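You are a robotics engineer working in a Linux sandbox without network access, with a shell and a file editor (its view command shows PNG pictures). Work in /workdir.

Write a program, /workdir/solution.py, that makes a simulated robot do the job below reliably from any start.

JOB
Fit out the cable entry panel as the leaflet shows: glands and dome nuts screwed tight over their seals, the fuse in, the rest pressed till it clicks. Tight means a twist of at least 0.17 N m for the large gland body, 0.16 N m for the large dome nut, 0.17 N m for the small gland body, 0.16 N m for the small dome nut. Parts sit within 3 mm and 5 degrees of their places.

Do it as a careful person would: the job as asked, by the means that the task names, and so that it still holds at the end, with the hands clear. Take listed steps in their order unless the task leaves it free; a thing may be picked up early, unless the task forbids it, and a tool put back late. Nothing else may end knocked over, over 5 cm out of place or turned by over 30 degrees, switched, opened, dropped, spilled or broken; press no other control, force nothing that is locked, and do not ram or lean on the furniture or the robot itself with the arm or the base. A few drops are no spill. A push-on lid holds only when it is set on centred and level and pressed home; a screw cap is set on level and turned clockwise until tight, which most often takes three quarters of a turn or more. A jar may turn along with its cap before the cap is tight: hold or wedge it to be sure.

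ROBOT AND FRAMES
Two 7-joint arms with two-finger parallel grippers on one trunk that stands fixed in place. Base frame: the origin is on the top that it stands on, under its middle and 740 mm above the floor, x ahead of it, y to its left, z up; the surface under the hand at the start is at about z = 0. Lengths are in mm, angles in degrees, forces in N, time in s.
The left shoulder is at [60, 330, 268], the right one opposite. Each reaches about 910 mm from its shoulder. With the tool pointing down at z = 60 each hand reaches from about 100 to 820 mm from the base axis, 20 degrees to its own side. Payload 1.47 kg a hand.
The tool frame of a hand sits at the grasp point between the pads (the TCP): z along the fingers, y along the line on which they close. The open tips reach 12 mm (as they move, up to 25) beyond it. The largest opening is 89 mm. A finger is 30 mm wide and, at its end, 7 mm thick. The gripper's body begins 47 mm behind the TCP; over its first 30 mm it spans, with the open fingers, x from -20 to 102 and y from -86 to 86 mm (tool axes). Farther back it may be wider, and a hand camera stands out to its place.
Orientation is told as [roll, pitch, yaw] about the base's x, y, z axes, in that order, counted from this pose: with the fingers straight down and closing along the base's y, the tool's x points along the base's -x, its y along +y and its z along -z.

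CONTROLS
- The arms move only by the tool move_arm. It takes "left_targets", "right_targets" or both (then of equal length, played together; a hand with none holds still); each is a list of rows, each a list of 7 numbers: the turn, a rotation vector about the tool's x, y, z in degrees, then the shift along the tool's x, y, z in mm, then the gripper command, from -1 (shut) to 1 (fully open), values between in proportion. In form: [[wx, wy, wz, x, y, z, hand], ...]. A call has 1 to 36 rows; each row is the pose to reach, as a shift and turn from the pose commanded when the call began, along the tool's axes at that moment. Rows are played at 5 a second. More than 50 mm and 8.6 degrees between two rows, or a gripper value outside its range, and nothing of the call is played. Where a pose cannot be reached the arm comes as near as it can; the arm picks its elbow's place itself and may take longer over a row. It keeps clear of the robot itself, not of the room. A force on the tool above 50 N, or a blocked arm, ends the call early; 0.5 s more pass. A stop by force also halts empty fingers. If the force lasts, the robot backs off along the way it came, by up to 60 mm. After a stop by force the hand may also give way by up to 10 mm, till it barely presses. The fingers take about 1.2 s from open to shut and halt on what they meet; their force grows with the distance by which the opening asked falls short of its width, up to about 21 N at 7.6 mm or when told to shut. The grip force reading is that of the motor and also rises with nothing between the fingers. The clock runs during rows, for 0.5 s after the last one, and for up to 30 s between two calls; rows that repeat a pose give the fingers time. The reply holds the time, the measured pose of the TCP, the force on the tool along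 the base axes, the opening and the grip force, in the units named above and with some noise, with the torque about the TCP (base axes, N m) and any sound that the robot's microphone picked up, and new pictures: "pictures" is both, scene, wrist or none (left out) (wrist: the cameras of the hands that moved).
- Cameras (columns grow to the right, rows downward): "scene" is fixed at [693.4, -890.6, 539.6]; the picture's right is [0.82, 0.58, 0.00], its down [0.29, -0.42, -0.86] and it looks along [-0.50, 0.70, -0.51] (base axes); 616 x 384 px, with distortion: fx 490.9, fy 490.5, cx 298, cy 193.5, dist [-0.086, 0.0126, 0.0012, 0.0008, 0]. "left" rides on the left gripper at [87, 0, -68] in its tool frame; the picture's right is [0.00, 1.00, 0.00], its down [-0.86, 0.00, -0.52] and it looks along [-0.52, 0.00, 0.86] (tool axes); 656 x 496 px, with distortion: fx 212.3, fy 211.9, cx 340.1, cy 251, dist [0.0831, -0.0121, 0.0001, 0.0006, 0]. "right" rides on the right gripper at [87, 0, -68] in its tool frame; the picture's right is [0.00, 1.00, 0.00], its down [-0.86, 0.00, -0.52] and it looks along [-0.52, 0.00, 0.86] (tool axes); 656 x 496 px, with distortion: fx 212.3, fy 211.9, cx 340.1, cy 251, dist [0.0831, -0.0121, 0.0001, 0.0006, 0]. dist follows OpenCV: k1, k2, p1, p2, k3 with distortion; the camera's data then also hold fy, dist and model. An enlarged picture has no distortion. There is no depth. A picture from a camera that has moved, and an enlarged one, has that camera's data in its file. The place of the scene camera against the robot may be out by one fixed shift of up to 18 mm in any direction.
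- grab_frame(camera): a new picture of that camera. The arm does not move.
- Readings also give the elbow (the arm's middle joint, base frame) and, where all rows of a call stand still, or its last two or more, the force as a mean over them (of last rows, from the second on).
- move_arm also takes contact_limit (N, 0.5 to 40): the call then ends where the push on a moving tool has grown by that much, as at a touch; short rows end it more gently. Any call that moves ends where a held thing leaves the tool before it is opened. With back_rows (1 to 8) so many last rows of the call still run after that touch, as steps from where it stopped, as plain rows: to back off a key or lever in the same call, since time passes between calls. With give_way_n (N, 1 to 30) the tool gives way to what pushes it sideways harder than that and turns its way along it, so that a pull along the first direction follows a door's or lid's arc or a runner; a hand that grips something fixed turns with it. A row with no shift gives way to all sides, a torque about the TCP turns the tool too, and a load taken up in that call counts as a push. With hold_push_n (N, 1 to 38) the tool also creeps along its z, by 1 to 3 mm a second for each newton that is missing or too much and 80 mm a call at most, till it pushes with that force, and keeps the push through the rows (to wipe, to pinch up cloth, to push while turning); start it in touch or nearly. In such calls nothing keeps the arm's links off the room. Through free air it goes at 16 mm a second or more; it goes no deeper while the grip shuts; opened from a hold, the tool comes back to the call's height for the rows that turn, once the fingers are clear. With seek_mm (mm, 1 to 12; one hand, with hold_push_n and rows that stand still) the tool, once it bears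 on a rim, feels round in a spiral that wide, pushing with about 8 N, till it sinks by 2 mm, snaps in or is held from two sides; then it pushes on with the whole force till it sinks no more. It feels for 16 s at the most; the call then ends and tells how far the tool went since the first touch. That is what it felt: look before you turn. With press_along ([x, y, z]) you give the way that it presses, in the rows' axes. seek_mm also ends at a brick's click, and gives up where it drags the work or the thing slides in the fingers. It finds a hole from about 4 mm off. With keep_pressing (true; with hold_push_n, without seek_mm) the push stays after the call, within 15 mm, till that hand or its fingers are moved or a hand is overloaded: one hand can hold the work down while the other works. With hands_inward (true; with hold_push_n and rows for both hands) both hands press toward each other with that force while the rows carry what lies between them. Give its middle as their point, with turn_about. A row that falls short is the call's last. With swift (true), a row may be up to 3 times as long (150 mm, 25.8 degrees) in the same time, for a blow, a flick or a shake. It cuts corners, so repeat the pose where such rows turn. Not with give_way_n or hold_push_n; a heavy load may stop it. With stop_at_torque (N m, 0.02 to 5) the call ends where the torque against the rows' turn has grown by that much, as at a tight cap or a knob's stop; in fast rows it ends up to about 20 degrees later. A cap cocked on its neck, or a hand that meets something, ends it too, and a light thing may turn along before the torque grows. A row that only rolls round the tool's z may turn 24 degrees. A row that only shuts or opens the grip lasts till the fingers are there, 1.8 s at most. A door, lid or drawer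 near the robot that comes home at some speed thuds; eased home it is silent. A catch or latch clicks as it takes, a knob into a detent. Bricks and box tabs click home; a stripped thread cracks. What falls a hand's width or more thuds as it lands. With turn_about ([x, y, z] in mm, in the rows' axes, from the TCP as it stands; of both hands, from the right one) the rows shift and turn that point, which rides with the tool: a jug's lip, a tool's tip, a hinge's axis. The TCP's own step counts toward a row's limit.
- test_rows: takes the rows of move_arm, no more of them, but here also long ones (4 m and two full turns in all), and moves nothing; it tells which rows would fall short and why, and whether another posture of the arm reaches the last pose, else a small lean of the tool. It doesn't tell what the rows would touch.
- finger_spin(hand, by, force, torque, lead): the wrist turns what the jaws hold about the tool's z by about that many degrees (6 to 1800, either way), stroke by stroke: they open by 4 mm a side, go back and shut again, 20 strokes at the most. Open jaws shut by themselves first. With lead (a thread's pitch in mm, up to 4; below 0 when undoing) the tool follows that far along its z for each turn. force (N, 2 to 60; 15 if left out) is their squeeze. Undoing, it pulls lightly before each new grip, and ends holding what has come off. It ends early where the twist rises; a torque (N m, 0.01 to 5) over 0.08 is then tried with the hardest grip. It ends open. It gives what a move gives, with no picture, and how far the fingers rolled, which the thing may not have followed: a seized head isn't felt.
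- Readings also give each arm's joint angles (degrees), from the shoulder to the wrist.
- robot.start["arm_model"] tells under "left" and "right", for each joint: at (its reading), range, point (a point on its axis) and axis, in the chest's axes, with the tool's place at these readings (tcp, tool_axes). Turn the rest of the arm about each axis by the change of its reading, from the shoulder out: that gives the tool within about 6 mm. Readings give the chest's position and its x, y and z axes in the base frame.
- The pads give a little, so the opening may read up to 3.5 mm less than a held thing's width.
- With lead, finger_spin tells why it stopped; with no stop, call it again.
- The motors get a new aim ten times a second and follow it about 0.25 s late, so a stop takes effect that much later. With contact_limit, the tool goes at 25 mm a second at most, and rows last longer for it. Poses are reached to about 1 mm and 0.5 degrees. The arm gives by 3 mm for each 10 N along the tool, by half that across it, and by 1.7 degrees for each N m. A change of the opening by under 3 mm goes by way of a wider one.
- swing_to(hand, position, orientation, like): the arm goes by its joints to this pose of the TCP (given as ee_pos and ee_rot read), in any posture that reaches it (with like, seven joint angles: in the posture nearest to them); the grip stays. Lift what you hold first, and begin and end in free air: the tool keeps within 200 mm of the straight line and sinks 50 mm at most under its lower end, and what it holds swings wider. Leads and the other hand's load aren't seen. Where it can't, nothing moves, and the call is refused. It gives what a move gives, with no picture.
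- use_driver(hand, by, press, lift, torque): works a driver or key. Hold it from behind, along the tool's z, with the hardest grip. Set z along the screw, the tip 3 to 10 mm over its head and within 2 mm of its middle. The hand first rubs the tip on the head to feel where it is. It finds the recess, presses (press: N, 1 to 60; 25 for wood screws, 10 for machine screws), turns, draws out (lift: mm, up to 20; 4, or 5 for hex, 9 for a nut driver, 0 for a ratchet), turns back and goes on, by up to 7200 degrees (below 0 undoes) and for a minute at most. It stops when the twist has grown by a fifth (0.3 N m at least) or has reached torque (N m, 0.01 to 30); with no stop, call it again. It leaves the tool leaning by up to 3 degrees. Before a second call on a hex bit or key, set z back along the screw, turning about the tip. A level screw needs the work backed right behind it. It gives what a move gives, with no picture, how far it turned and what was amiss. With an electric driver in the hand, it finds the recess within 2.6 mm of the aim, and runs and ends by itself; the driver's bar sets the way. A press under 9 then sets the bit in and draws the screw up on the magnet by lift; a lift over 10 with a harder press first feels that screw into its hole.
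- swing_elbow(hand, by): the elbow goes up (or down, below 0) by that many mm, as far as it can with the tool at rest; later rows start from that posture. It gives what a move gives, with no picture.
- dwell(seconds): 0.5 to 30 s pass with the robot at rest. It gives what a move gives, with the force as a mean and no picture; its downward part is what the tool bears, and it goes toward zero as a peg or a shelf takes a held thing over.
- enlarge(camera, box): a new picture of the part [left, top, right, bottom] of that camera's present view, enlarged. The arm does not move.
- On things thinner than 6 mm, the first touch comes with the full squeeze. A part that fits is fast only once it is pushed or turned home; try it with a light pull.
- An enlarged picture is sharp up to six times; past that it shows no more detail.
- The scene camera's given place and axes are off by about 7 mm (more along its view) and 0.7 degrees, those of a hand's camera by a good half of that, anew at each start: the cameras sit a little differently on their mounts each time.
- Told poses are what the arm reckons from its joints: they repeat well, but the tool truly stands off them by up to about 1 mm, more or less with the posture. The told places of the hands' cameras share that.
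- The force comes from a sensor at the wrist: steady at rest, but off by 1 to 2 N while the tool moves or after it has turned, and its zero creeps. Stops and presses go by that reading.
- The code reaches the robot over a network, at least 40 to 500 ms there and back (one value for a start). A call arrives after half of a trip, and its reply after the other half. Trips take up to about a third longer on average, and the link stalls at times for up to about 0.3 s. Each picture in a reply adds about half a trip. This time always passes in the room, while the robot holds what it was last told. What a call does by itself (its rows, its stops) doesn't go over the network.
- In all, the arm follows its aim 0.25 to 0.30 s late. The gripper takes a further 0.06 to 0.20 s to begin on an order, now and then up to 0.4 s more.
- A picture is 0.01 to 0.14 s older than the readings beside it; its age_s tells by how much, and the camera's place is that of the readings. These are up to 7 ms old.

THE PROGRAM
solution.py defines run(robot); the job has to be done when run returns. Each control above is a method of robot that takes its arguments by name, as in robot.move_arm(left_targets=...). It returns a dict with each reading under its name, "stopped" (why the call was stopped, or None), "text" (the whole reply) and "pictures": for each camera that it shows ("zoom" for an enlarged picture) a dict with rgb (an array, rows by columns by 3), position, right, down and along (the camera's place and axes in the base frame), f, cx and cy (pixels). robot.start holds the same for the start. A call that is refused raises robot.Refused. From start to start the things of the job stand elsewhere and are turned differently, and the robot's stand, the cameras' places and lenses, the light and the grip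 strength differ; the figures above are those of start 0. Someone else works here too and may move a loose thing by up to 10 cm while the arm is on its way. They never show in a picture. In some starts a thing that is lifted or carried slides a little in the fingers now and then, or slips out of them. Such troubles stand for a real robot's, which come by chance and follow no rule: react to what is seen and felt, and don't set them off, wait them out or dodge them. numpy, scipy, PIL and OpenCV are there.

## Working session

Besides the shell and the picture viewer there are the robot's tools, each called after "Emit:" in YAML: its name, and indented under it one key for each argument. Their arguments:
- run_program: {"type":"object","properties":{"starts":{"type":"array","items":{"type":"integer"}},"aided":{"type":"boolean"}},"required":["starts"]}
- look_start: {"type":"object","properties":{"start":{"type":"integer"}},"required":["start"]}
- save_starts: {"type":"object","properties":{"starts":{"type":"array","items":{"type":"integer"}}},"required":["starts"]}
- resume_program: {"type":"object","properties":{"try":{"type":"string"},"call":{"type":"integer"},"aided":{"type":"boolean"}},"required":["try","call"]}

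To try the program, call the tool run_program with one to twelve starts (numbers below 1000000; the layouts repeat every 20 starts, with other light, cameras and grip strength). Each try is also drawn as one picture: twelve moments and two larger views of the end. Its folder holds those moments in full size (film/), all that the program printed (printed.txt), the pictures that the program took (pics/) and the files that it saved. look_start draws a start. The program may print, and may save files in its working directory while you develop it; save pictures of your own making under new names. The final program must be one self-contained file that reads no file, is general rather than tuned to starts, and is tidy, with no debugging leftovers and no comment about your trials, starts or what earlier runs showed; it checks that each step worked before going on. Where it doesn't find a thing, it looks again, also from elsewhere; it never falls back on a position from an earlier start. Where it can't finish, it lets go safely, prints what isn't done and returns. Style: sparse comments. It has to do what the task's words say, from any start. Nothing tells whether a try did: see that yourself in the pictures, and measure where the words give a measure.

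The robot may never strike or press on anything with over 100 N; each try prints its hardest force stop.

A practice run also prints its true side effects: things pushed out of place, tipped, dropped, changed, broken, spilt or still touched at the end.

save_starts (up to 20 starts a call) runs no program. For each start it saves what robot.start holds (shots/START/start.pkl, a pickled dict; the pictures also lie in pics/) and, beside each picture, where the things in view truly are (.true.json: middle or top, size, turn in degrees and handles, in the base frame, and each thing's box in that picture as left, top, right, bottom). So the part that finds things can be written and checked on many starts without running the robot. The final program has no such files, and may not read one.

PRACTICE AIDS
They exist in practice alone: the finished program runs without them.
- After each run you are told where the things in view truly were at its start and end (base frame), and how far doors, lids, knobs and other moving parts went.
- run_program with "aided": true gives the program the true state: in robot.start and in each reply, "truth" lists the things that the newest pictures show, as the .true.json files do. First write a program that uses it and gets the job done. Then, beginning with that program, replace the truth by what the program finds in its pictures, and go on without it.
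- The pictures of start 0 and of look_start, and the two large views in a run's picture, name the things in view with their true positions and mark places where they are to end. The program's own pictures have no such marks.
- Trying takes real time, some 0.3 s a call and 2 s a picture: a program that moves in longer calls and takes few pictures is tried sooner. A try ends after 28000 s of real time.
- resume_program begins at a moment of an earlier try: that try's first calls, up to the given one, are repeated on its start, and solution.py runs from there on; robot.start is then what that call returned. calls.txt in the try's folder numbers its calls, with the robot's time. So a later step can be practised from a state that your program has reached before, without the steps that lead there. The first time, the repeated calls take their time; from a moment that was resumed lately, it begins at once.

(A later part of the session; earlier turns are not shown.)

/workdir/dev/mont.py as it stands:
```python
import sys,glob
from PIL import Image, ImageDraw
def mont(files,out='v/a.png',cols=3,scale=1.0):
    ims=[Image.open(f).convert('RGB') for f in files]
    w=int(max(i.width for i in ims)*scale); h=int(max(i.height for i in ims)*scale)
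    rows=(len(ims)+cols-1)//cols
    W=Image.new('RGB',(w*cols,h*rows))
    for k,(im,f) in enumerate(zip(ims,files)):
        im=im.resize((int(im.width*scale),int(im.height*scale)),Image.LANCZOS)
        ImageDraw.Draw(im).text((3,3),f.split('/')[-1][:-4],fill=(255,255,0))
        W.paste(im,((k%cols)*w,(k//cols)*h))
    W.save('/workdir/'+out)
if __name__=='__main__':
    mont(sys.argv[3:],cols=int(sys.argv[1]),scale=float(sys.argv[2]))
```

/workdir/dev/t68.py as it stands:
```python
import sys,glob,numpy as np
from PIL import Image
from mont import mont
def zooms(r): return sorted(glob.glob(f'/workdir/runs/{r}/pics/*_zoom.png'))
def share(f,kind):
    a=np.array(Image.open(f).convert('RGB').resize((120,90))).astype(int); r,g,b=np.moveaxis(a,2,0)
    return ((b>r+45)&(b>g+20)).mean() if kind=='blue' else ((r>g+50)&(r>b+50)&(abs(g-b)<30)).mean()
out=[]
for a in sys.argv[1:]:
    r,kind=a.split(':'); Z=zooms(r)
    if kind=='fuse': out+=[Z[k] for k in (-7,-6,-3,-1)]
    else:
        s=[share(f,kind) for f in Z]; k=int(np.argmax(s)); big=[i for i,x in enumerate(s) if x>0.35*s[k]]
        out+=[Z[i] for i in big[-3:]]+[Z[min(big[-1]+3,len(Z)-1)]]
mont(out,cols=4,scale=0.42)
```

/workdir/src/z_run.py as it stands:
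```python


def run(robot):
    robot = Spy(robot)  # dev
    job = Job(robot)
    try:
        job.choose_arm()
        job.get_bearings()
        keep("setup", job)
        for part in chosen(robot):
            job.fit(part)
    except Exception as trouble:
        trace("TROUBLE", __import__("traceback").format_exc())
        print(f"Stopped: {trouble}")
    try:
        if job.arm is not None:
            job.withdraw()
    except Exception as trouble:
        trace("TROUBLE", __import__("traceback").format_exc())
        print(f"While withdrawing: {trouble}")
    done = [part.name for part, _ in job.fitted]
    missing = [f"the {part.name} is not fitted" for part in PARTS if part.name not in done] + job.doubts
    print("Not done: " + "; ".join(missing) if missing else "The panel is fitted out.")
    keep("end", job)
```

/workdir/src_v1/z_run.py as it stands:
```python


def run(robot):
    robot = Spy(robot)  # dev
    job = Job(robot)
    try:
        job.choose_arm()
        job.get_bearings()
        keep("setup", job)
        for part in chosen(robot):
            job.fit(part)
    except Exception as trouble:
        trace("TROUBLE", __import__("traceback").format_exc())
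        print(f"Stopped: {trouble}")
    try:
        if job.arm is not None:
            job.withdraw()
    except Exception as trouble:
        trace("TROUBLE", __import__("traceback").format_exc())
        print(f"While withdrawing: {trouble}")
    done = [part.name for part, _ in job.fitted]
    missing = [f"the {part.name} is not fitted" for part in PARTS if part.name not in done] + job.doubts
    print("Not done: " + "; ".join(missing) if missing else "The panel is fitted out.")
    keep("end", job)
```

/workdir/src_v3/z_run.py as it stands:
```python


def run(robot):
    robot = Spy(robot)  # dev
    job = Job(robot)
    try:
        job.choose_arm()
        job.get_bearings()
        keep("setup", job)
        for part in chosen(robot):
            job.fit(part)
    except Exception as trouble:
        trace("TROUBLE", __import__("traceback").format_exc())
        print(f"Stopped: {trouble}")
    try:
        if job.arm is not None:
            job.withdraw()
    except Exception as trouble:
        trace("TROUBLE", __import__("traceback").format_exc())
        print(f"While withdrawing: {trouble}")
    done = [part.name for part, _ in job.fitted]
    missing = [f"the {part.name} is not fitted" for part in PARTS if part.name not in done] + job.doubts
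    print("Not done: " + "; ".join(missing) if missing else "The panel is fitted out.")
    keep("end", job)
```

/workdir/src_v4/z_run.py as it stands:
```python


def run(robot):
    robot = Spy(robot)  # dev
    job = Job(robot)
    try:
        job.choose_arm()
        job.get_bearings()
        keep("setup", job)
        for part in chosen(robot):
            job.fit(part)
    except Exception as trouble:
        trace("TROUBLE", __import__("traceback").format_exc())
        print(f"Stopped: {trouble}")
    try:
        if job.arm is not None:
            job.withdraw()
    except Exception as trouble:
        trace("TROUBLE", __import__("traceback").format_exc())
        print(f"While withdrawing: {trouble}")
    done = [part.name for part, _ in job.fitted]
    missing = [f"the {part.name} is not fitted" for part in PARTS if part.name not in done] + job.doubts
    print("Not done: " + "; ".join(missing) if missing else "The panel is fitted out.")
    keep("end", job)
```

View /workdir/runs/045_start469/film.png

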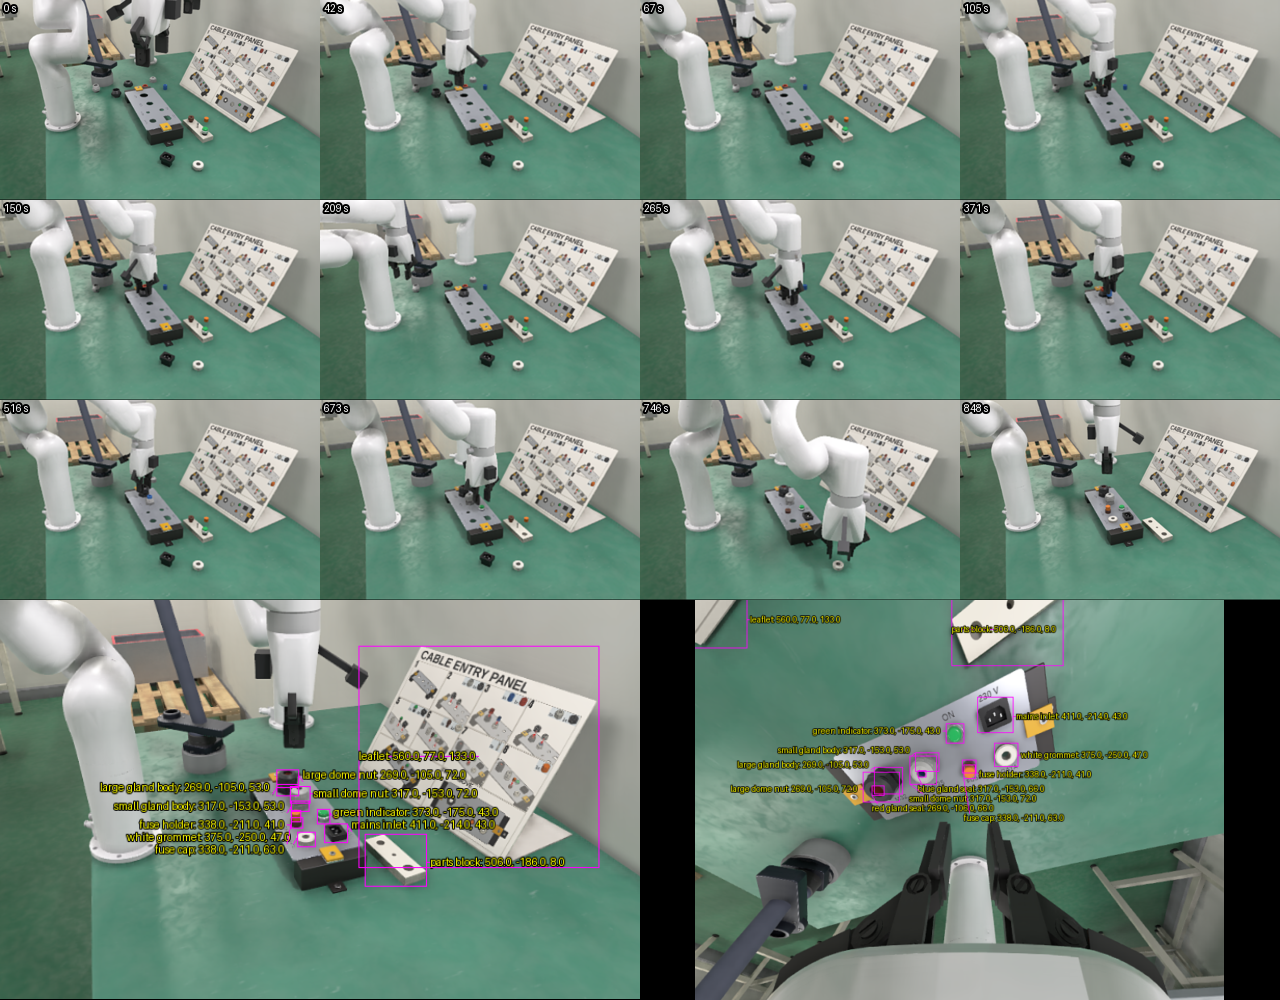

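```bash
cd /workdir; cmp solution.py dev/final_v4.py && echo same; diff -r src src_v4 && echo srcsame; cat src/i_job.py
```

```text
same
srcsame


# ---------------------------------------------------------------- the job

PITCH = 1.5
TIGHT = 0.36
MAX_LEAN = -78
# For each kind of part: how far above its seat it stops, by how much that may be off, the push, and the shifts
# along the tool's x at which it is tried. Those with a single try are felt into place instead.
INSERTION = {"body": (6, 1.8, 4.5, (0, 0.7, -0.7)), "nut": (6, 3, 4.5, (0, 0.7, -0.7)),
             "seal": (1, 2, 8, (0,)), "snap": (0, 2.5, 8, (0,)),
             "fuse": (2.5, 3, 7, (0.4, 1.1, -0.3)), "cap": (1.3, 2.5, 4, (0, 0.7, -0.7))}
OTHER_SURVEY = [(330, 30, 60), (330, -20, 60), (330, -65, 60), (380, -100, -40), (520, -45, -90), (520, 0, -60)]


STANDING = level([0, 0, 0])

# Square: the hand's yaw when it is square on the part. Lean: that for putting the part down, if it is only to be moved.
Grip = namedtuple("Grip", "hand square width opening lean")
Sighting = namedtuple("Sighting", "part rest pose support weight views")


class Setback(Exception):
    """A step went wrong in a way that starting over with the part may mend."""


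def off_colour(part, pose, view):
    """How far the colour of what is seen at the top of a standing part is from the part's own."""
    ring = around(part.shape.solids[-1].high * [0.85, 0.85, 1], 1.5)[0]
    return np.nan_to_num(tone_gap(np.nanmedian(view.at(view.tones, pose(ring)), axis=0), part.tone), nan=9.0)


def is_lying(pose):
    return 20 < pose.tilt < 160


def sighting(part, rest, pose, support, views):
    edges = np.mean([len(part.shape.visible(pose, view)[0]) for view in views])
    return Sighting(part, rest, pose, support, (support - 0.2) * np.sqrt(edges), views)


def confirm(part, rest, pose, views):
    """A sighting of the part resting this way about here, which tells how well that agrees with the views."""
    shape, floor = part.shape, pose @ rest.inverse()
    spread = [2, 2, 0.5 if rest is STANDING else 1, 0, 0, 4 if shape.period or is_lying(rest) else 0]
    pose, support = refine(shape, views, pose, spread, frame=floor)
    if rest is STANDING:
        support -= 0.4 * max(0.0, off_colour(part, pose, views[0]) - 1)
    if len(views) > 1 and floor.p[2] < 2.5:
        support += 0.6 * min(0.0, np.mean([standing_out(shape, pose, view) for view in views]) - 0.7)
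    return sighting(part, rest, pose, support, views)


def recognise(part, views, foot, reach, rest=STANDING, first_yaw=0):
    """The best sighting of the part standing or lying near this place."""
    steps = np.linspace(-reach, reach, 2 * int(reach / 0.9) + 1)
    yaws = first_yaw + np.arange(0, 90 if is_lying(rest) else part.shape.period or 1, 6)
    pose, _ = search(part.shape, views[:1], [level(foot, yaw) @ rest for yaw in yaws], grid(steps, steps, [0]), 0.7)
    return confirm(part, rest, pose, views)


def recognise_fallen(part, views, foot):
    """Sightings of the part in each way in which it can come to rest on a level floor."""
    rests = [STANDING] + [rest for rest in part.shape.toppled() if is_lying(rest) or part.kind not in REVERSIBLE]
    return [recognise(part, views, foot, 14, rest, yaw)
            for rest in rests for yaw in range(0, 360 if is_lying(rest) else 1, 90)]


def recognise_propped(part, views, foot):
    """Sightings of the part at any tilt and height, as when it has come to rest on or against something."""
    shape, steps = part.shape, np.arange(-24, 25, 3)
    turns = [turn("zyz", [roll - heading, tilt, heading])
             for tilt in range(0, 91 if part.kind in REVERSIBLE else 181, 15)
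             for heading in np.linspace(0, 360, 1 + int(22 * np.sin(np.radians(tilt))), endpoint=False)
             for roll in range(0, shape.period or 1, 20)]
    sightings = []
    for guess in hunt(shape, views, turns, foot + grid(steps, steps, np.arange(3, 40, 3)))[:40]:
        spread, frame = [3, 3, 3, 10, 10, 10 if shape.period else 0], Pose(guess(shape.middle), guess.R)
        pose, support = refine(shape, views, guess, spread, (2.5, 1.5, 1, 0.6, 0.4), frame)
        rest = shape.resting(turn("z", -bearing(pose.R[:, 2])) @ pose.R)
        sightings.append(sighting(part, rest, pose, support, views))
    return sightings


def is_distinct(seen):
    """False for a sighting of a lying fuse that may as well be a straight edge of something else."""
    if seen.part.shape is not FUSE or not is_lying(seen.pose):
        return True
    if seen.support < (0.3 if seen.pose(FUSE.middle)[2] < 6 else 0.56):
        return False
    slid = [seen.pose @ level(side * FUSE.height * UP) for side in (-1, 1)]
    return all(refine(FUSE, seen.views, pose, [1, 1, 0, 0, 0, 0])[1] < 0.7 * seen.support for pose in slid)


def lean_for(held):
    """The lean of the hand in which a part that is held like this stands upright."""
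    return np.degrees(np.arctan2(-held.R[0, 2], -held.R[2, 2]))


def pad_cover(shape, held, tip):
    """How long a stretch of the part the pads would bear on."""
    x, y, z = held(shape.surface).T
    between = (np.abs(x) < 15) & (z < tip)
    touched = (y > y.max(where=between, initial=0) - 0.12) & (np.abs(x) < 14.3) & (z < tip - 0.7)
    return np.hypot(np.ptp(x[touched]), np.ptp(z[touched])) if touched.any() else 0.0


def holds_on(shape, rest, goal):
    """A resting part's width, and holds on it: their cost, the hand, and its lean for giving the part the goal tilt."""
    low, high = rest(shape.corners).min(0), rest(shape.corners).max(0)
    width = high[1] - low[1]
    tip, fingers = tip_reach(width), np.vstack([hand_points(width), hand_points(width + 10)])
    # A part that is let go of a little short of upright falls the rest of the way by itself.
    slack = 5 if goal else 0.45 * np.degrees(np.arctan(shape.solids[0].low[:, 1].max() / shape.middle[2]))
    holds = {}
    for lean in (25, 18, 10, 0, -15):
        exact = lean - rest.tilt + goal
        final = float(np.clip(-66, exact, exact + slack))
        tipped = hanging([0, 0, 0], 0) @ leaning(final)
        lowest = hanging([0, low[1] + width / 2, 0], 180) @ leaning(lean) @ level(-tip * UP)
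        lowest = lowest.shifted(-lowest(fingers)[:, 2].min() * UP)
        for x, z in grid(range(-11, 32, 3), np.arange(1, high[2] - 2, 2)) if final > MAX_LEAN else ():
            hand = lowest.shifted([x, 0, z])
            held = hand.inverse() @ rest
            drop = max(0.0, (tipped @ held)(shape.corners)[:, 2].min() - tipped(fingers)[:, 2].min() + 1.5)
            cover, middle = pad_cover(shape, held, tip), held(shape.middle)
            if abs(goal - rest.tilt) < 1 and abs(middle[0]) < 11.5 and middle[2] < tip - 1.5:
                cover = max(cover, 4.1)
            if drop < (8 if goal else 4) and cover > 4:
                cost = drop + 40 / cover + 2 * (final - exact) / slack + abs(final) / 5 + (z < 2) + abs(x) / 15
                holds.setdefault((lean, x // 6, z // 8), []).append((cost, hand, final))
    return width, [min(group, key=lambda hold: hold[0]) for group in holds.values()]


def measure_held(shape, view, guess):
    """The pose of a part in the fingers, where it may have slid and tipped between the pads."""
    closing = view.hand.R[:, 1]
    middle = guess([0, 0, shape.height / 2])
    across = unit(np.cross(closing, middle - view.pose.p))
    frame = Pose(middle, np.c_[across, closing, np.cross(across, closing)])
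    pose, support = refine(shape, [view], guess, [1, 0.6, 0, 0.7, 1.5, 0.7], frame=frame)
    if support < 0.55:
        poses = [frame @ Pose(np.zeros(3), turn("y", angle)) @ frame.inverse() @ guess for angle in range(-24, 25, 4)]
        shifts = grid(np.arange(-8, 8.1, 0.5), [-0.5, 0, 0.5], np.arange(-8, 8.1, 2)) @ frame.R.T
        start, _ = search(shape, [view], poses, shifts, 0.5)
        slid, better = refine(shape, [view], guess, [4, 0.6, 3, 0.7, 8, 0.7], (1, 0.6, 0.4), frame, start)
        if better > support + 0.1:
            return slid, better
    return pose, support


class Job(Cell):
    def __init__(self, robot):
        super().__init__(robot)
        self.part = self.held = self.lean = None
        self.width = 0.0
        self.clicks = self.catches = 0
        self.doubts = []

    # ------------------------------------------------------------ fetching

    def hover(self, thing, part):
        """Brings the camera as nearly over the thing as it can go and looks at it."""
        arm = self.arm
        width = part.shape.across(0)
        grip = thing.foot + (part.tips + tip_reach(width)) * UP
        hands = self.handiest([arm.posed(grip, twist) for twist in range(-165, 166, 15)], width + 12, thing)
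        others = [arm.posed(grip, twist) for twist in (0, 60, -60, 120, -120)]
        for hand in hands[:4] + others:
            for offset, z in ((87, 125), (87, 175), (45, 135), (45, 200)):
                goal = Pose(np.r_[hand([-offset, 0, 0])[:2], z + thing.foot[2]], hand.R)
                clear = clearances(self.boxes(), [goal], hand_points(arm.opening)).min() > 12
                if clear and abs(arm.twist(goal) - arm.twist(hand)) < 60 and self.travel(goal):
                    side = 66 if thing.racked and thing.radius < 4 else 42 if thing.stray else 36
                    return self.look(thing.foot + grid([-side, side], [-side, side], [0, 32]))
        return None

    def look_aslant(self, thing, yaw):
        """A view of the thing from further back, with the hand as near to this yaw as it can go."""
        arm = self.arm
        for turned in (0, 30, -30, 60, -60):
            goal = hanging(np.r_[thing.foot[:2], arm.aim.p[2]], yaw + turned) @ level([15, 0, 0])
            clear = clearances(self.boxes(), [goal], hand_points(arm.opening)).min() > 12
            if clear and abs(arm.twist(goal)) < MAX_TWIST and self.travel(goal):
                break
        view = self.look(thing.foot + grid([-44, 44], [-44, 44], [0, 36]))
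        keep("case", "aslant", self.part.name, thing.foot)
        return view

    def make_out(self, thing, part, standing):
        """A sighting from several sides of a thing that is either the one seen standing or the part, fallen."""
        def best_of(sightings):
            ranked = sorted(sightings, key=lambda seen: -seen.weight)
            return next((seen for seen in ranked if self.has_room_for(seen) and is_distinct(seen)), None)

        arm = self.arm
        views = standing.views + [self.look_aslant(thing, arm.aim.yaw)]
        best = best_of([recognise(standing.part, views, thing.foot, 14)] + recognise_fallen(part, views, thing.foot))
        trace(" level", best and (best.part.name, round(best.rest.tilt), best.support, best.weight, truth(best.part, best.pose)))
        props = self.boxes(thing)[len(TRUNK):]
        if (best and best.support > 0.6) or min(distance(box, thing.foot + 10 * UP) for box in props) > 25:
            return best if best and best.support > 0.36 and best.weight > 2 else None
        twists = np.sort(wrap(arm.twist(arm.aim) + np.array([90, 180, 270])))
        views = views[1:] + [self.look_aslant(thing, arm.posed(thing.foot, twist).yaw) for twist in twists]
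        sightings = recognise_propped(part, views, thing.foot)
        if best:
            again = confirm(best.part, best.rest, best.pose, views)
            trace(" level4", again.support, again.weight)
            sightings.append(again._replace(weight=1.15 * again.weight))
        best = best_of(sightings)
        trace(" propped", best and (best.part.name, round(best.rest.tilt), best.support, best.weight, truth(best.part, best.pose)))
        return best if best and best.support > 0.4 and best.weight > 2.7 else None

    def examine(self, thing, part, view):
        """A sighting of what the thing is, if it is any part that is standing, or this one in any position."""
        reach, least = 14.0 if thing.stray else 9.0, 0.36
        if thing.racked and thing.radius < 4:
            steps = np.arange(-6, 6.1)
            rack, _ = search(RACK, [view], [self.rack @ level([0, 0, 0], yaw) for yaw in range(-4, 5)],
                             grid(steps, steps, [0]), 1.0)
            thing.foot, reach, least = rack(SOCKETS[1]), 2.0, 0.45
        done = [fitted.name for fitted, _ in self.fitted]
        left = [other for other in PARTS if other.name not in done]
        kin = [other for other in left if (other.kind == "fuse") == (part.kind == "fuse")]
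        best = max((recognise(other, [view], thing.foot, reach) for other in kin), key=lambda seen: seen.support)
        keep("case", "high", part.name, thing.foot)
        trace(" examine", thing.foot, best.part.name, best.support, truth(best.part, best.pose))
        if not thing.racked and (thing.stray or best.support < 0.45):
            best = self.make_out(thing, part, best)
        if best is None or best.support < least:
            return None
        corners, middle = best.pose(best.part.shape.corners), best.pose(best.part.shape.middle)
        floor = corners[:, 2].min()
        thing.foot = np.r_[middle[:2], floor if abs(floor - thing.foot[2]) > 2.2 else thing.foot[2]]
        thing.radius = np.linalg.norm((corners - middle)[:, :2], axis=1).max() - 2
        thing.is_not, thing.doubt = {other.name for other in PARTS if other is not best.part}, -5.0
        rack_in_use = any(is_racked(other) for other in left if other is not best.part)
        self.things = [thing] + [other for other in self.things if (rack_in_use or not other.racked)
                                 and np.linalg.norm(other.foot - thing.foot) > max(10, thing.radius + 2)]
        return best

    def has_room_for(self, seen):
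        """False if the part would be sunk into the table, the leaflet, the panel, its feet or a fitted part."""
        part, pose = seen.part, seen.pose
        points, core = pose(part.shape.surface), pose(part.shape.surface * [0.8, 0.8, 1])
        if any(distance(box, pose(part.shape.middle)) < 0 for box in leaflet_boxes(self.leaflet) + [GROUND]):
            return False
        if any(distance(box, points).min() < -2 for box in fixture_boxes(self.panel)[2:]):
            return False
        sunk = distance(block(self.panel, [-135, -60, -4], [135, 60, -1.8]), core) < 0
        for centre, outline in HOLES.values():
            reach = np.linalg.norm(outline, axis=1).max()
            sunk &= np.linalg.norm((core - self.panel([*centre, 0]))[:, :2], axis=1) > reach
        inside = np.zeros(len(core), bool)
        for other, seat in self.fitted:
            if other.hole != part.hole or is_lying(pose):
                inside |= np.any([solid.contains(core) for solid in other.shape.placed(seat)], axis=0)
        return sunk.mean() < 0.03 and inside.mean() < 0.25

    def perches(self, part):
        """Its own place, the fitted parts and the rack, on which a part that has fallen does not show from high up."""
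        tops = {part.hole: 0} | {other.hole: other.seat + other.shape.height for other, _ in self.fitted}
        feet = [self.panel([*HOLES[hole][0], max(0, top - 22 - PANEL_TOP)]) for hole, top in tops.items()]
< truncated lines 267-417 >
...2].min() - 1.5)
        steps = np.arange(-400, 401, 20)
        spots = at_height(self.panel.p[:2] + grid(steps, steps), 0)
        room = np.min([distance(box, spots + 5 * UP) for box in self.boxes()], axis=0)
        reach, away = (np.linalg.norm(spots - point, axis=1) for point in (arm.shoulder, self.panel.p))
        cost = np.clip([90 - room, abs(reach - 400) - 80, 110 - spots[:, 0], away - 380], 0, None).sum(0)
        twists = (-120, -105, -90, 90, 105, 120) if steep else range(-120, 121, 30)
        for spot in spots[np.argsort(cost + np.linalg.norm(spots - arm.aim.p, axis=1) / 30)[:180:3]]:
            hands = [arm.posed(spot + z * UP, twist) @ leaning(lean) for twist in twists]
            hands = [hand.shifted((spot - (hand @ self.held)(shape.middle)) * [1, 1, 0]) for hand in hands]
            for hand in self.handiest(hands, self.width + 10, least=1)[:6:2]:
                if (not steep or self.lean_over(hand)) and self.bring(hand.shifted(12 * UP), hand.shifted(-3 * UP)):
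                    arm.lower(16, 4.5)
                    trace(" set down", hand, lean, arm.pose.p - hand.p, arm.joints)
                    arm.jaws(self.width + 10)
                    self.held = None
                    arm.lift(shape.height + 25)
                    self.things.append(Thing(spot, shape.radius, part.tone, -5.0, True))
                    return
        raise Trouble(f"the {part.name} could not be put down")

    # ------------------------------------------------------------ bringing it to its place

    def hole(self, part):
        return self.panel @ level([*HOLES[part.hole][0], 0])

    def carry(self, part, poses):
        """Takes the held part to the first of these poses that it can, about 10 mm over its opening."""
        for pose in poses * 2:
            hand = pose @ self.held.inverse()
            if self.bring(hand.shifted((part.entry + 10 - part.seat) * UP), hand):
                return pose
        raise Setback("it could not be brought to its place")

    def seats(self, part):
        """The ways in which the part can sit in its place, handiest first."""
        arm, hole = self.arm, self.hole(part)
        point = np.r_[hole.p[:2], part.seat]
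        if part.shape.period == 360:
            return [level(point, hole.yaw)]
        offset = Pose(np.zeros(3), DOWN) @ self.held
        poses = [level(point, arm.posed(point, twist).yaw + offset.yaw) for twist in range(-150, 151, 15)]
        hands = [pose @ self.held.inverse() for pose in poses]
        hands = self.handiest(hands, self.width + 10, part.hole, 150 if part.shape.period else None)
        return [hand @ self.held for hand in hands]

    def line_up(self, part, seat):
        """Measures the part in the fingers and the opening under it in one view. Returns the seat as seen."""
        arm, shape = self.arm, part.shape
        stack = [(other, pose) for other, pose in self.fitted if other.hole == part.hole]
        base, base_pose = stack[0] if stack else (None, self.hole(part))
        socket = base.shape if stack else Shape(prism(-0.02, 0, HOLES[part.hole][1]))
        points = np.vstack([shape.box(arm.pose @ self.held, 4), socket.box(base_pose, 2)])
        view = self.look(points, base)
        guess = view.hand @ self.held
        pose, support = measure_held(shape, view, guess)
        trace(" in hand", support, view.hand.R.T @ (pose.p - guess.p), spin_of(view.hand.R.T @ pose.R @ guess.R.T @ view.hand.R), truth(part, pose))
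        keep("case", "held", part.name, (tuple(self.held), tuple(base_pose)))
        if support < 0.3:
            raise Setback("it does not sit in the fingers as it should")
        self.held = view.hand.inverse() @ pose
        view.screens += shape.placed(pose)
        spread = [0.5, 0.5, 0, 0, 0, 2 if socket.period else 0]
        found, support = refine(socket, [view], base_pose, spread, (1, 0.6, 0.4))
        trace(" socket", support, found.p - base_pose.p, found.p - self.hole(part).p)
        return level(np.r_[(found.p if support > 0.3 else seat.p)[:2], part.seat], seat.yaw)

    def foot_height(self):
        return (self.arm.pose @ self.held).p[2]

    def insert(self, part):
        """Lowers the held part into or onto its place, as far as it goes without turning. Returns its seat."""
        arm = self.arm
        stop, slack, force, shifts = INSERTION[part.kind]
        seat = self.carry(part, self.seats(part))

        def is_in():
            return self.foot_height() < part.seat + stop + slack or arm.clicks > self.clicks

        for attempt in range(3):
            seat = self.line_up(part, seat)
            for shift in shifts:
                hand = seat @ self.held.inverse() @ level([shift, 0, 0])
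                arm.go(hand.shifted((part.entry + 3 - part.seat) * UP))
                arm.lower(arm.aim.p[2] - hand.p[2] - stop + 1.5, force)
                trace(" inserted", self.foot_height() - part.seat - stop, arm.clicks)
                if len(shifts) == 1 and not is_in():
                    arm.play([arm.aim] * 2, hold_push_n=8, seek_mm=2 + attempt)
                    trace(" sought", self.foot_height() - part.seat - stop, arm.clicks, (arm.pose @ self.held).p - seat.p)
                self.check_grip()
                if is_in():
                    return seat
            arm.go(hand.shifted((part.entry + 10 - part.seat) * UP), 10)
            self.check_grip()
        raise Setback("it does not go into its place")

    def place(self, part):
        """Puts the held part in, starts its thread if it has one, and lets go. Returns where it should be now."""
        arm, rest = self.arm, self.arm.force
        pose = self.insert(part)
        if part.shape.period == 60:
            start = arm.aim @ self.held
            turns = [level(-PITCH * angle / 360 * UP, -angle) for angle in range(8, 121, 8)]
            arm.play([start @ step @ self.held.inverse() for step in turns], stop_at_torque=0.5)
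            pose = level(np.r_[pose.p[:2], np.clip(self.foot_height(), part.seat + 4.5, part.seat + 6.5)])
        elif arm.force[2] - rest[2] > 6:
            arm.play([arm.aim.shifted(max(1.2, 0.3 * (arm.force[2] - rest[2])) * UP)] * 2)
        arm.jaws(self.width + 11)
        self.held = None
        return pose

    def visit(self, part):
        """Brings the open fingers over the part's place. False if they cannot get there."""
        arm = self.arm
        self.width = part.shape.across(0)
        arm.jaws(self.width + 11)
        above = np.r_[self.hole(part).p[:2], part.seat + part.shape.height + 22 + tip_reach(0)]
        hands = self.handiest([arm.posed(above, twist) for twist in range(-150, 151, 30)], self.width + 11)
        return any(self.travel(hand) for hand in hands)

    def look_in_place(self, part):
        """The pose of a part that is nowhere else to be found, if it has fallen into its place."""
        shape, hole = part.shape, self.hole(part)
        seat = level(np.r_[hole.p[:2], part.seat], hole.yaw)
        if self.visit(part):
            try:
                pose = self.inspect(part, seat, np.arange(-1.2, 10, 0.4), range(0, shape.period % 360 or 1, 4), 0.45)
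                return pose if shape.period == 60 else seat
            except Setback:
                pass
        raise Trouble(f"the {part.name} was not found within reach")

    # ------------------------------------------------------------ making it fast

    def inspect(self, part, guess, rises, yaws=(0,), least=0.3):
        """The pose of a part in its place, where it may stand higher or be turned. Looks from up to three sides."""
        arm, shape = self.arm, part.shape
        for _ in range(3):
            view = self.look(np.vstack([shape.box(guess.shifted(rise * UP), 4) for rise in (min(rises), max(rises))]))
            poses = [guess @ level([0, 0, 0], yaw) for yaw in yaws]
            pose, _ = search(shape, [view], poses, np.outer(rises, UP), 0.5)
            pose, support = refine(shape, [view], pose, [0.3, 0.3, 1.5, 0, 0, 3 if shape.period else 0], (1, 0.6, 0.4))
            trace(" inspect", support, pose, "proud", pose.p[2] - part.seat, truth(part, pose))
            keep("case", "placed", part.name, tuple(guess))
            if support > least and off_colour(part, pose, view) < 2.4:
                return pose
            arm.roll(60 * np.sign(arm.wound()), rest=1)
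        raise Setback("it is not in its place")

    def wind(self, part, guess):
        """With open fingers, turns the hand back and sets it square on the flats. Returns the part's pose."""
        arm = self.arm
        grip = (part.tips + tip_reach(self.width)) * UP
        centred = hanging(guess.p + grip, arm.aim.yaw)
        if arm.pose.apart(centred) > 1.6:
            arm.go(centred)
        arm.roll(-60 * ((155 - arm.wound()) // 60), rest=1)
        pose = self.inspect(part, guess, np.arange(-1.5, 9, 0.4) + part.seat - guess.p[2], range(-30, 30, 4))
        yaw = arm.aim.yaw + wrap(pose.yaw - arm.aim.yaw, 60) - 0.5
        yaw -= 60 * (arm.wound() + yaw - arm.aim.yaw > MAX_TWIST)
        pose = level(np.r_[guess.p[:2], pose.p[2]], yaw)
        arm.go(hanging(pose.p + grip, yaw))
        return pose

    def tighten(self, part):
        """Turns on in small steps with the hardest grip until the twist at rest shows that it is tight."""
        arm = self.arm
        arm.play([arm.aim] * 2)
        rest = arm.moment[2]
        arm.jaws(0)
        for _ in range(12):
            arm.roll(1.0 if part.kind == "body" else 3.0, PITCH, rest=2)
            if arm.moment[2] - rest >= TIGHT:
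                return True
        return False

    def screw(self, part, pose):
        arm = self.arm
        resisted = False
        for _ in range(14):
            pose = self.wind(part, pose)
            proud, twist = pose.p[2] - part.seat, arm.wound()
            tight = resisted and self.tighten(part)
            if not tight:
                arm.jaws(self.width - 3)
                stroke, rate = min(twist + 150, 300), 23 if proud > 2 else 9
                resisted = not arm.roll(stroke, PITCH, rate, rest=1, stop_at_torque=0.25)
                resisted |= arm.opening > self.width + 1.5
            arm.jaws(self.width + 11)
            pose = level(pose.p - PITCH * (twist - arm.wound()) / 360 * UP, arm.pose.yaw)
            if tight:
                if proud > 1.8:
                    raise Trouble(f"the {part.name} binds before it is down")
                return level(np.r_[pose.p[:2], part.seat], pose.yaw)
        raise Trouble(f"the {part.name} does not get tight")

    def press(self, part, pose, forces):
        """Presses the part down with the finger tips, harder each time, until a click is heard."""
        arm, snaps = self.arm, self.arm.snaps
        # A holder that may have the fuse or the cap on it is pressed on its rim.
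        opening = CAP.across(0) + 0.6 if part.shape is HOLDER and part is not self.part else 0.0
        arm.go(hanging(pose([0, 0, part.shape.height + tip_reach(opening) + 4]), arm.aim.yaw), 15)
        arm.jaws(opening)
        arm.lower(pose.p[2] - part.seat + 7.5, 4)
        # The arm gives outward as it pushes, so the push leans toward the shoulder.
        way = unit(0.28 * unit((arm.shoulder - pose.p) * [1, 1, 0]) - UP)
        in_hand = (way @ arm.aim.R).tolist()
        for force in forces:
            if arm.snaps > snaps or not arm.play([arm.aim] * 5, hold_push_n=force, press_along=in_hand):
                break
        trace(" pressed", part.name, force, arm.snaps, arm.pops)
        arm.glide(arm.line(arm.aim.shifted(-10 * way), 5))
        arm.jaws(self.width + 10)

    def seat_it(self, part, seat):
        """Presses a part until it is seen and heard to be home."""
        arm, latches = self.arm, part.kind in LATCHING
        above = hanging(seat([0, 0, part.shape.height + 14 + tip_reach(0)]), arm.aim.yaw)
        for forces in ((7, 9, 11), (9, 11, 13), (10, 13, 16), (12, 16, 21), None):
            arm.go(above, 15)
            pose = self.inspect(part, seat, np.arange(-1.2, 10, 0.4))
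            proud = pose.p[2] - part.seat
            if proud < 3 and arm.clicks > self.clicks if latches else proud < 1.6:
                break
            if forces is None:
                if proud > 2.5:
                    raise Trouble(f"the {part.name} does not go home")
                self.doubts += [f"the {part.name} was not heard to click home"] if latches else []
                break
            self.press(part, pose, forces)
            if part.kind == "cap" and arm.pops and arm.clicks <= self.clicks:
                # The holder under the cap has come loose, and only takes again when it is pressed itself.
                self.press(*next(item for item in self.fitted if item[0].hole == part.hole), forces)
        return seat

    def mend(self):
        """If a catch has been heard to come loose, presses the parts that click again until it takes."""
        arm = self.arm
        self.catches += self.part.kind in LATCHING and arm.clicks > self.clicks
        for part, seat in self.fitted:
            if arm.clicks < self.catches and part.kind in LATCHING and self.visit(part):
                self.press(part, seat.shifted(3 * UP), (7, 9, 11))
                arm.lift(30)
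        if arm.clicks < self.catches:
            self.doubts.append("a catch came loose and was not heard to take again")
        self.clicks = self.catches = arm.clicks

    def fit(self, part):
        self.part, self.tried, lost = part, [], False
        for _ in range(14):
            try:
                trace("=====", part.name)
                if self.held is not None:
                    self.set_down(part)
                found, lost = any(self.fetch(part, *sighted) for sighted in self.find(part, lost)), False
                if found and self.lean is not None:
                    continue
                self.clicks = min(self.clicks, self.arm.clicks)
                pose = self.place(part) if found else self.look_in_place(part)
                pose = self.screw(part, pose) if part.shape.period == 60 else self.seat_it(part, pose)
                self.fitted.append((part, pose))
                self.arm.lift(max(0.0, part.seat + part.shape.height + 40 - self.arm.aim.p[2]))
                keep("fitted", self, part)
                self.mend()
                return
            except Setback as setback:
                trace("SETBACK", part.name, setback)
                print(f"{part.name}: {setback}; trying again")
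                lost = self.held is None
        raise Trouble(f"the {part.name} could not be fitted")

    def withdraw(self):
        """Lets go of whatever is still in the fingers and lifts the hand clear."""
        arm = self.arm
        try:
            if self.held is not None:
                self.set_down(self.part)
            elif arm.asked < arm.opening - 1:
                arm.jaws(arm.opening + 10)
        finally:
            arm.lift(max(0.0, 220 - arm.aim.p[2]))
```

```bash
cd /workdir; cat runs/045_start469/printed.txt; echo; cat runs/045_start442/printed.txt; sed -n 195,212p runs/045_start469/calls.txt | cut -c1-260
```

```text
The panel is fitted out.

Stopped: the small gland body binds before it is down
Not done: the small gland body is not fitted; the red gland seal is not fitted; the blue gland seal is not fitted; the large dome nut is not fitted; the small dome nut is not fitted; the green indicator is not fitted; the mains inlet is not fitted; the fuse holder is not fitted; the white grommet is not fitted; the fuse is not fitted; the fuse cap is not fitted
195 363.2 s move_arm
196 365.6 s move_arm
197 367.1 s move_arm
198 368.2 s move_arm
199 368.8 s test_rows
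200 371.5 s move_arm
201 371.9 s enlarge
202 373.5 s move_arm
203 376.0 s move_arm
204 394.2 s move_arm
205 395.5 s move_arm
206 397.7 s move_arm
207 399.2 s move_arm
208 400.6 s move_arm
209 401.0 s enlarge
210 402.6 s move_arm
211 403.2 s test_rows
212 408.5 s move_arm
```

```bash
cd /workdir; ls runs/045_start469 | head -20; ls runs/045_start469/pics | wc -l; grep -i -n "stop\|force" runs/045_start469/calls.txt | head; head -5 runs/045_start469/calls.txt; cd dev; python3 t68.py 045_start445:blue 045_start447:blue 045_start465:blue 045_start467:blue
```

```text
calls.txt
film
film.png
pics
printed.txt
solution.py
160
1 1.4 s move_arm
2 3.0 s move_arm
3 6.5 s move_arm
4 8.8 s move_arm
5 9.2 s test_rows
```

```bash
cd /workdir; cat src/g_arm.py
```

```text
# ---------------------------------------------------------------- arm

class Arm:
    """One arm, moved in the base frame. It keeps track of the commanded pose, from which rows count."""

    def __init__(self, robot, side):
        self.robot, self.side = robot, side
        self.sign = 1 if side == "left" else -1
        self.shoulder = np.array([60.0, 330.0 * self.sign, 0.0])
        self.snaps = self.pops = 0
        self.read(robot.start)
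        self.asked = self.opening
        self.aim, self.fixes = self.pose, 1
        self.lens = View(robot.start["pictures"][side])
        self.seat = self.pose.inverse() @ self.lens.told
        self.mount = np.zeros(7)

    def read(self, reply):
        def reading(name):
            return np.array(reply[f"{self.side}_{name}"], float)
        self.pose = Pose(reading("ee_pos"), turn("xyz", reading("ee_rot")) @ DOWN)
        self.force, self.moment = reading("contact_force"), reading("moment")
        self.opening, self.joints = float(reading("opening")), reading("joint angles")
        self.stopped = reply["stopped"] or ""
        self.short = "out of reach" in reply["text"]
        for line in reply["text"].splitlines():
            if line.startswith("heard:"):
                self.snaps += line.count("snap")
                self.pops += line.count("pop")
        keep("reply", self, reply)

    @property
    def clicks(self):
        """How many catches have been heard to take and not to come loose again."""
        return self.snaps - self.pops

    def azimuth(self, point):
        return bearing(point - self.shoulder)

    def twist(self, pose):
        """The hand's turn on the arm: 0 with the camera on the side away from the shoulder."""
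        return wrap(pose.yaw - self.azimuth(pose.p) - 180)

    def wound(self):
        wrist = self.sign * self.joints[6]
        return wrist + wrap(self.twist(self.aim) - wrist)

    def is_contorted(self):
        wrist = wrap(self.sign * self.joints[6] - self.twist(self.aim))
        return self.aim.tilt < 150 or abs(wrist) > 45 or abs(self.joints[2]) > 90

    def point_at(self, radius, azimuth, z):
        return self.shoulder + level([0, 0, z], azimuth)([radius, 0, 0])

    def posed(self, point, twist):
        return hanging(point, self.azimuth(point) + 180 + twist)

    def rows(self, poses, opening=None):
        grip = np.clip((self.asked if opening is None else opening) / 44.4 - 1, -1, 1)
        rows, last = [], np.zeros(3)
        for pose in poses:
            step = self.aim.inverse() @ pose
            vector = spin_of(step.R)
            last = min((vector + 360 * k * unit(vector) for k in (0, -1, 1)), key=lambda v: np.linalg.norm(v - last))
            rows.append([*map(float, last), *map(float, step.p), float(grip)])
        return rows

    def reaches(self, poses, opening=None):
        poses = poses[::-1][::len(poses) // 24 + 1][::-1]
        try:
            reply = self.robot.test_rows(**{f"{self.side}_targets": self.rows(poses, opening)})
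        except self.robot.Refused:
            return False
        return "fall short" not in reply["text"]

    def play(self, poses, **options):
        self.read(self.robot.move_arm(**{f"{self.side}_targets": self.rows(poses)}, pictures="none", **options))
        path, self.aim = [self.aim] + poses, poses[-1]
        trace("   move", len(poses), options, self)
        if self.short or "hold_push_n" in options:
            self.aim, self.fixes = self.pose, 0
        elif self.stopped:
            path = [a.toward(b, share) for a, b in zip(path, path[1:]) for share in np.linspace(0, 1, 12)]
            self.aim, self.fixes = min(path, key=self.pose.apart), min(self.fixes, 1)
        return not (self.stopped or self.short)

    def line(self, goal, step=45.0, start=None):
        start = self.aim if start is None else start
        angle = np.linalg.norm(spin_of(start.R.T @ goal.R))
        count = int(np.ceil(max(np.linalg.norm(goal.p - start.p) / step, angle / 8, 1e-3)))
        return [start.toward(goal, k / count) for k in range(1, count + 1)]

    def follow(self, poses, **options):
        return all(self.play(poses[k:k + 36], **options) for k in range(0, len(poses), 36))

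    def glide(self, poses):
        """Moves through free air, settles, and corrects the idea of the commanded pose by the reading."""
        path, load = [self.aim] + poses, np.linalg.norm(self.force)
        if not self.follow(poses + poses[-1:]):
            return False
        if np.linalg.norm(self.force) > load + 12:
            trace("   BUMP")
            self.follow(self.line(path[-3:][0]))
            return False
        self.fixes = 1 if self.aim.apart(self.pose) > 2.5 else min(self.fixes + 1, 6)
        self.aim = self.aim.toward(self.pose, 1 / self.fixes)
        return True

    def go(self, goal, step=45.0):
        for _ in range(3):
            if self.glide(self.line(goal, step)):
                if self.aim.apart(goal) < 1.6:
                    return True
            elif "left the tool" not in self.stopped:
                break
        return False

    def swing(self, point):
        """Goes by its joints to hang over the point, with the whole arm in one upright plane."""
        pose, like = self.posed(point, 0), [-self.sign * float(self.azimuth(point)), 0, 0, 110, 0, 70, 0]
        try:
            self.read(self.robot.swing_to(hand=self.side, position=point.tolist(),
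                                          orientation=[0, 0, float(wrap(pose.yaw))], like=like))
        except self.robot.Refused:
            return False
        trace("   swing", self.joints, self)
        self.aim, self.fixes = self.pose, 1
        return True

    def raise_elbow(self):
        """Left to itself, the elbow drifts sideways until the shoulder's joints are at their ends."""
        if abs(self.joints[1]) > 15 and 30 < abs(self.joints[2]) < 90:
            self.read(self.robot.swing_elbow(hand=self.side, by=300))
            trace("   elbow", self.joints)
            self.fixes = 1

    def jaws(self, opening):
        self.asked = opening
        self.play([self.aim])

    def lower(self, depth, limit, step=1.0):
        """Goes straight down. False if it met more than limit newtons on the way."""
        poses = self.line(self.aim.shifted(-depth * UP), step)
        return self.follow(poses + poses[-1:], contact_limit=limit)

    def lift(self, height, step=30.0):
        return self.go(self.aim.shifted(height * UP), step)

    def roll(self, angle, lead=0.0, rate=23.0, rest=0, **options):
        """Turns the hand clockwise, as seen from above, sinking by lead mm a turn."""
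        shares = np.linspace(0, 1, int(np.ceil(abs(angle) / rate)) + 1)[1:]
        poses = [self.aim @ level(lead * angle / 360 * share * UP, angle * share) for share in shares]
        return self.follow(poses + poses[-1:] * rest, **options)

    def view_of(self, picture):
        view = View(picture, self.mount, self.lens.table)
        # The camera's place is taken from the hand's, so that what is seen and what is moved share one frame.
        view.hand = Pose(self.pose.p, view.told.R @ self.seat.R.T)
        view.told = view.hand @ self.seat
        view.remount(self.mount)
        view.fingers = [block(view.hand, *corners) for corners in finger_blocks(self.opening)]
        keep("picture", self, picture, view)
        return view

    def picture(self):
        return self.view_of(self.robot.grab_frame(camera=self.side)["pictures"][self.side])

    def close_up(self, points):
        """An enlarged picture that takes in these points."""
        self.lens.told = self.pose @ self.seat
        self.lens.remount(self.mount)
        pixels = np.clip(np.nan_to_num(self.lens.project(points)), 0, self.lens.size - 1)
        half = np.clip((pixels.max(0) - pixels.min(0)) / 2, [55, 42], self.lens.size / 2)
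        middle = np.clip((pixels.max(0) + pixels.min(0)) / 2, half, self.lens.size - half)
        box = [float(value) for value in np.r_[middle - half, middle + half]]
        return self.view_of(self.robot.enlarge(camera=self.side, box=box)["pictures"]["zoom"])
```

View /workdir/dev/v/a.png

```text
The path /workdir/dev/v/a.png does not exist. Please provide a valid path.
```

```bash
cd /workdir; ls runs/045_start469/pics | grep png | tr '\n' ' '; echo; awk '{d=$2-p; if (d>8) print $0, d; p=$2}' runs/045_start469/calls.txt; cat dev/build.sh; ls dev/*.py | tr '\n' ' '
```

```text
000_left.png 000_right.png 000_scene.png 009_right.png 012_right.png 016_right.png 020_right.png 024_zoom.png 029_zoom.png 032_zoom.png 036_zoom.png 041_zoom.png 048_zoom.png 053_zoom.png 059_zoom.png 068_zoom.png 076_zoom.png 084_zoom.png 092_zoom.png 099_zoom.png 107_zoom.png 114_zoom.png 133_zoom.png 144_zoom.png 152_zoom.png 159_zoom.png 166_zoom.png 173_zoom.png 180_zoom.png 188_zoom.png 205_zoom.png 209_zoom.png 217_zoom.png 223_zoom.png 227_zoom.png 231_zoom.png 239_zoom.png 248_zoom.png 252_zoom.png 258_zoom.png 265_zoom.png 273_zoom.png 279_zoom.png 286_zoom.png 292_zoom.png 299_zoom.png 313_zoom.png 317_zoom.png 321_zoom.png 329_zoom.png 336_zoom.png 343_zoom.png 349_zoom.png 356_zoom.png 362_zoom.png 378_zoom.png 382_zoom.png 389_zoom.png 394_zoom.png 399_zoom.png 403_zoom.png 410_zoom.png 415_zoom.png 420_zoom.png 424_zoom.png 431_zoom.png 436_zoom.png 440_zoom.png 445_zoom.png 452_zoom.png 458_zoom.png 462_zoom.png 466_zoom.png 474_zoom.png 479_zoom.png 483_zoom.png 487_zoom.png 494_zoom.png 500_zoom.png 509_zoom.png 
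35 74.7 s move_arm 8.1
204 394.2 s move_arm 18.2
#!/bin/bash
# build.sh [experiment.py]
cd /workdir; cat src/[a-y]_*.py dev/hooks.py dev/mode.py ${1:-src/z_run.py} > solution.py; python3 -c "import ast;ast.parse(open('solution.py').read())"
dev/bige.py dev/col.py dev/ed.py dev/final.py dev/final_v1.py dev/final_v2.py dev/final_v3.py dev/final_v4.py dev/fitpanel.py dev/fitpanel2.py dev/fk.py dev/fk2.py dev/hooks.py dev/layouts.py dev/lib0.py dev/lib1.py dev/lib2.py dev/m0.py dev/mode.py dev/mont.py dev/p1.py dev/p2.py dev/short.py dev/snaps.py dev/sup.py dev/t1.py dev/t10.py dev/t11.py dev/t12.py dev/t13.py dev/t14.py dev/t15.py dev/t16.py dev/t17.py dev/t18.py dev/t19.py dev/t2.py dev/t20.py dev/t21.py dev/t22.py dev/t23.py dev/t24.py dev/t25.py dev/t26.py dev/t27.py dev/t28.py dev/t29.py dev/t3.py dev/t30.py dev/t31.py dev/t32.py dev/t33.py dev/t4.py dev/t40.py dev/t41.py dev/t42.py dev/t43.py dev/t44.py dev/t45.py dev/t46.py dev/t47.py dev/t48.py dev/t49.py dev/t5.py dev/t50.py dev/t51.py dev/t52.py dev/t53.py dev/t54.py dev/t55.py dev/t6.py dev/t60.py dev/t61.py dev/t62.py dev/t63.py dev/t64.py dev/t65.py dev/t66.py dev/t67.py dev/t68.py dev/t69.py dev/t7.py dev/t70.py dev/t8.py dev/t9.py dev/tf.py dev/vis.py dev/x1.py dev/x10.py dev/x11.py dev/x12.py dev/x13.py dev/x2.py dev/x3.py dev/x4.py dev/x5.py dev/x6.py dev/x7.py dev/x8.py dev/x9.py dev/x_data.py dev/x_survey.py dev/x_thread.py 
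```

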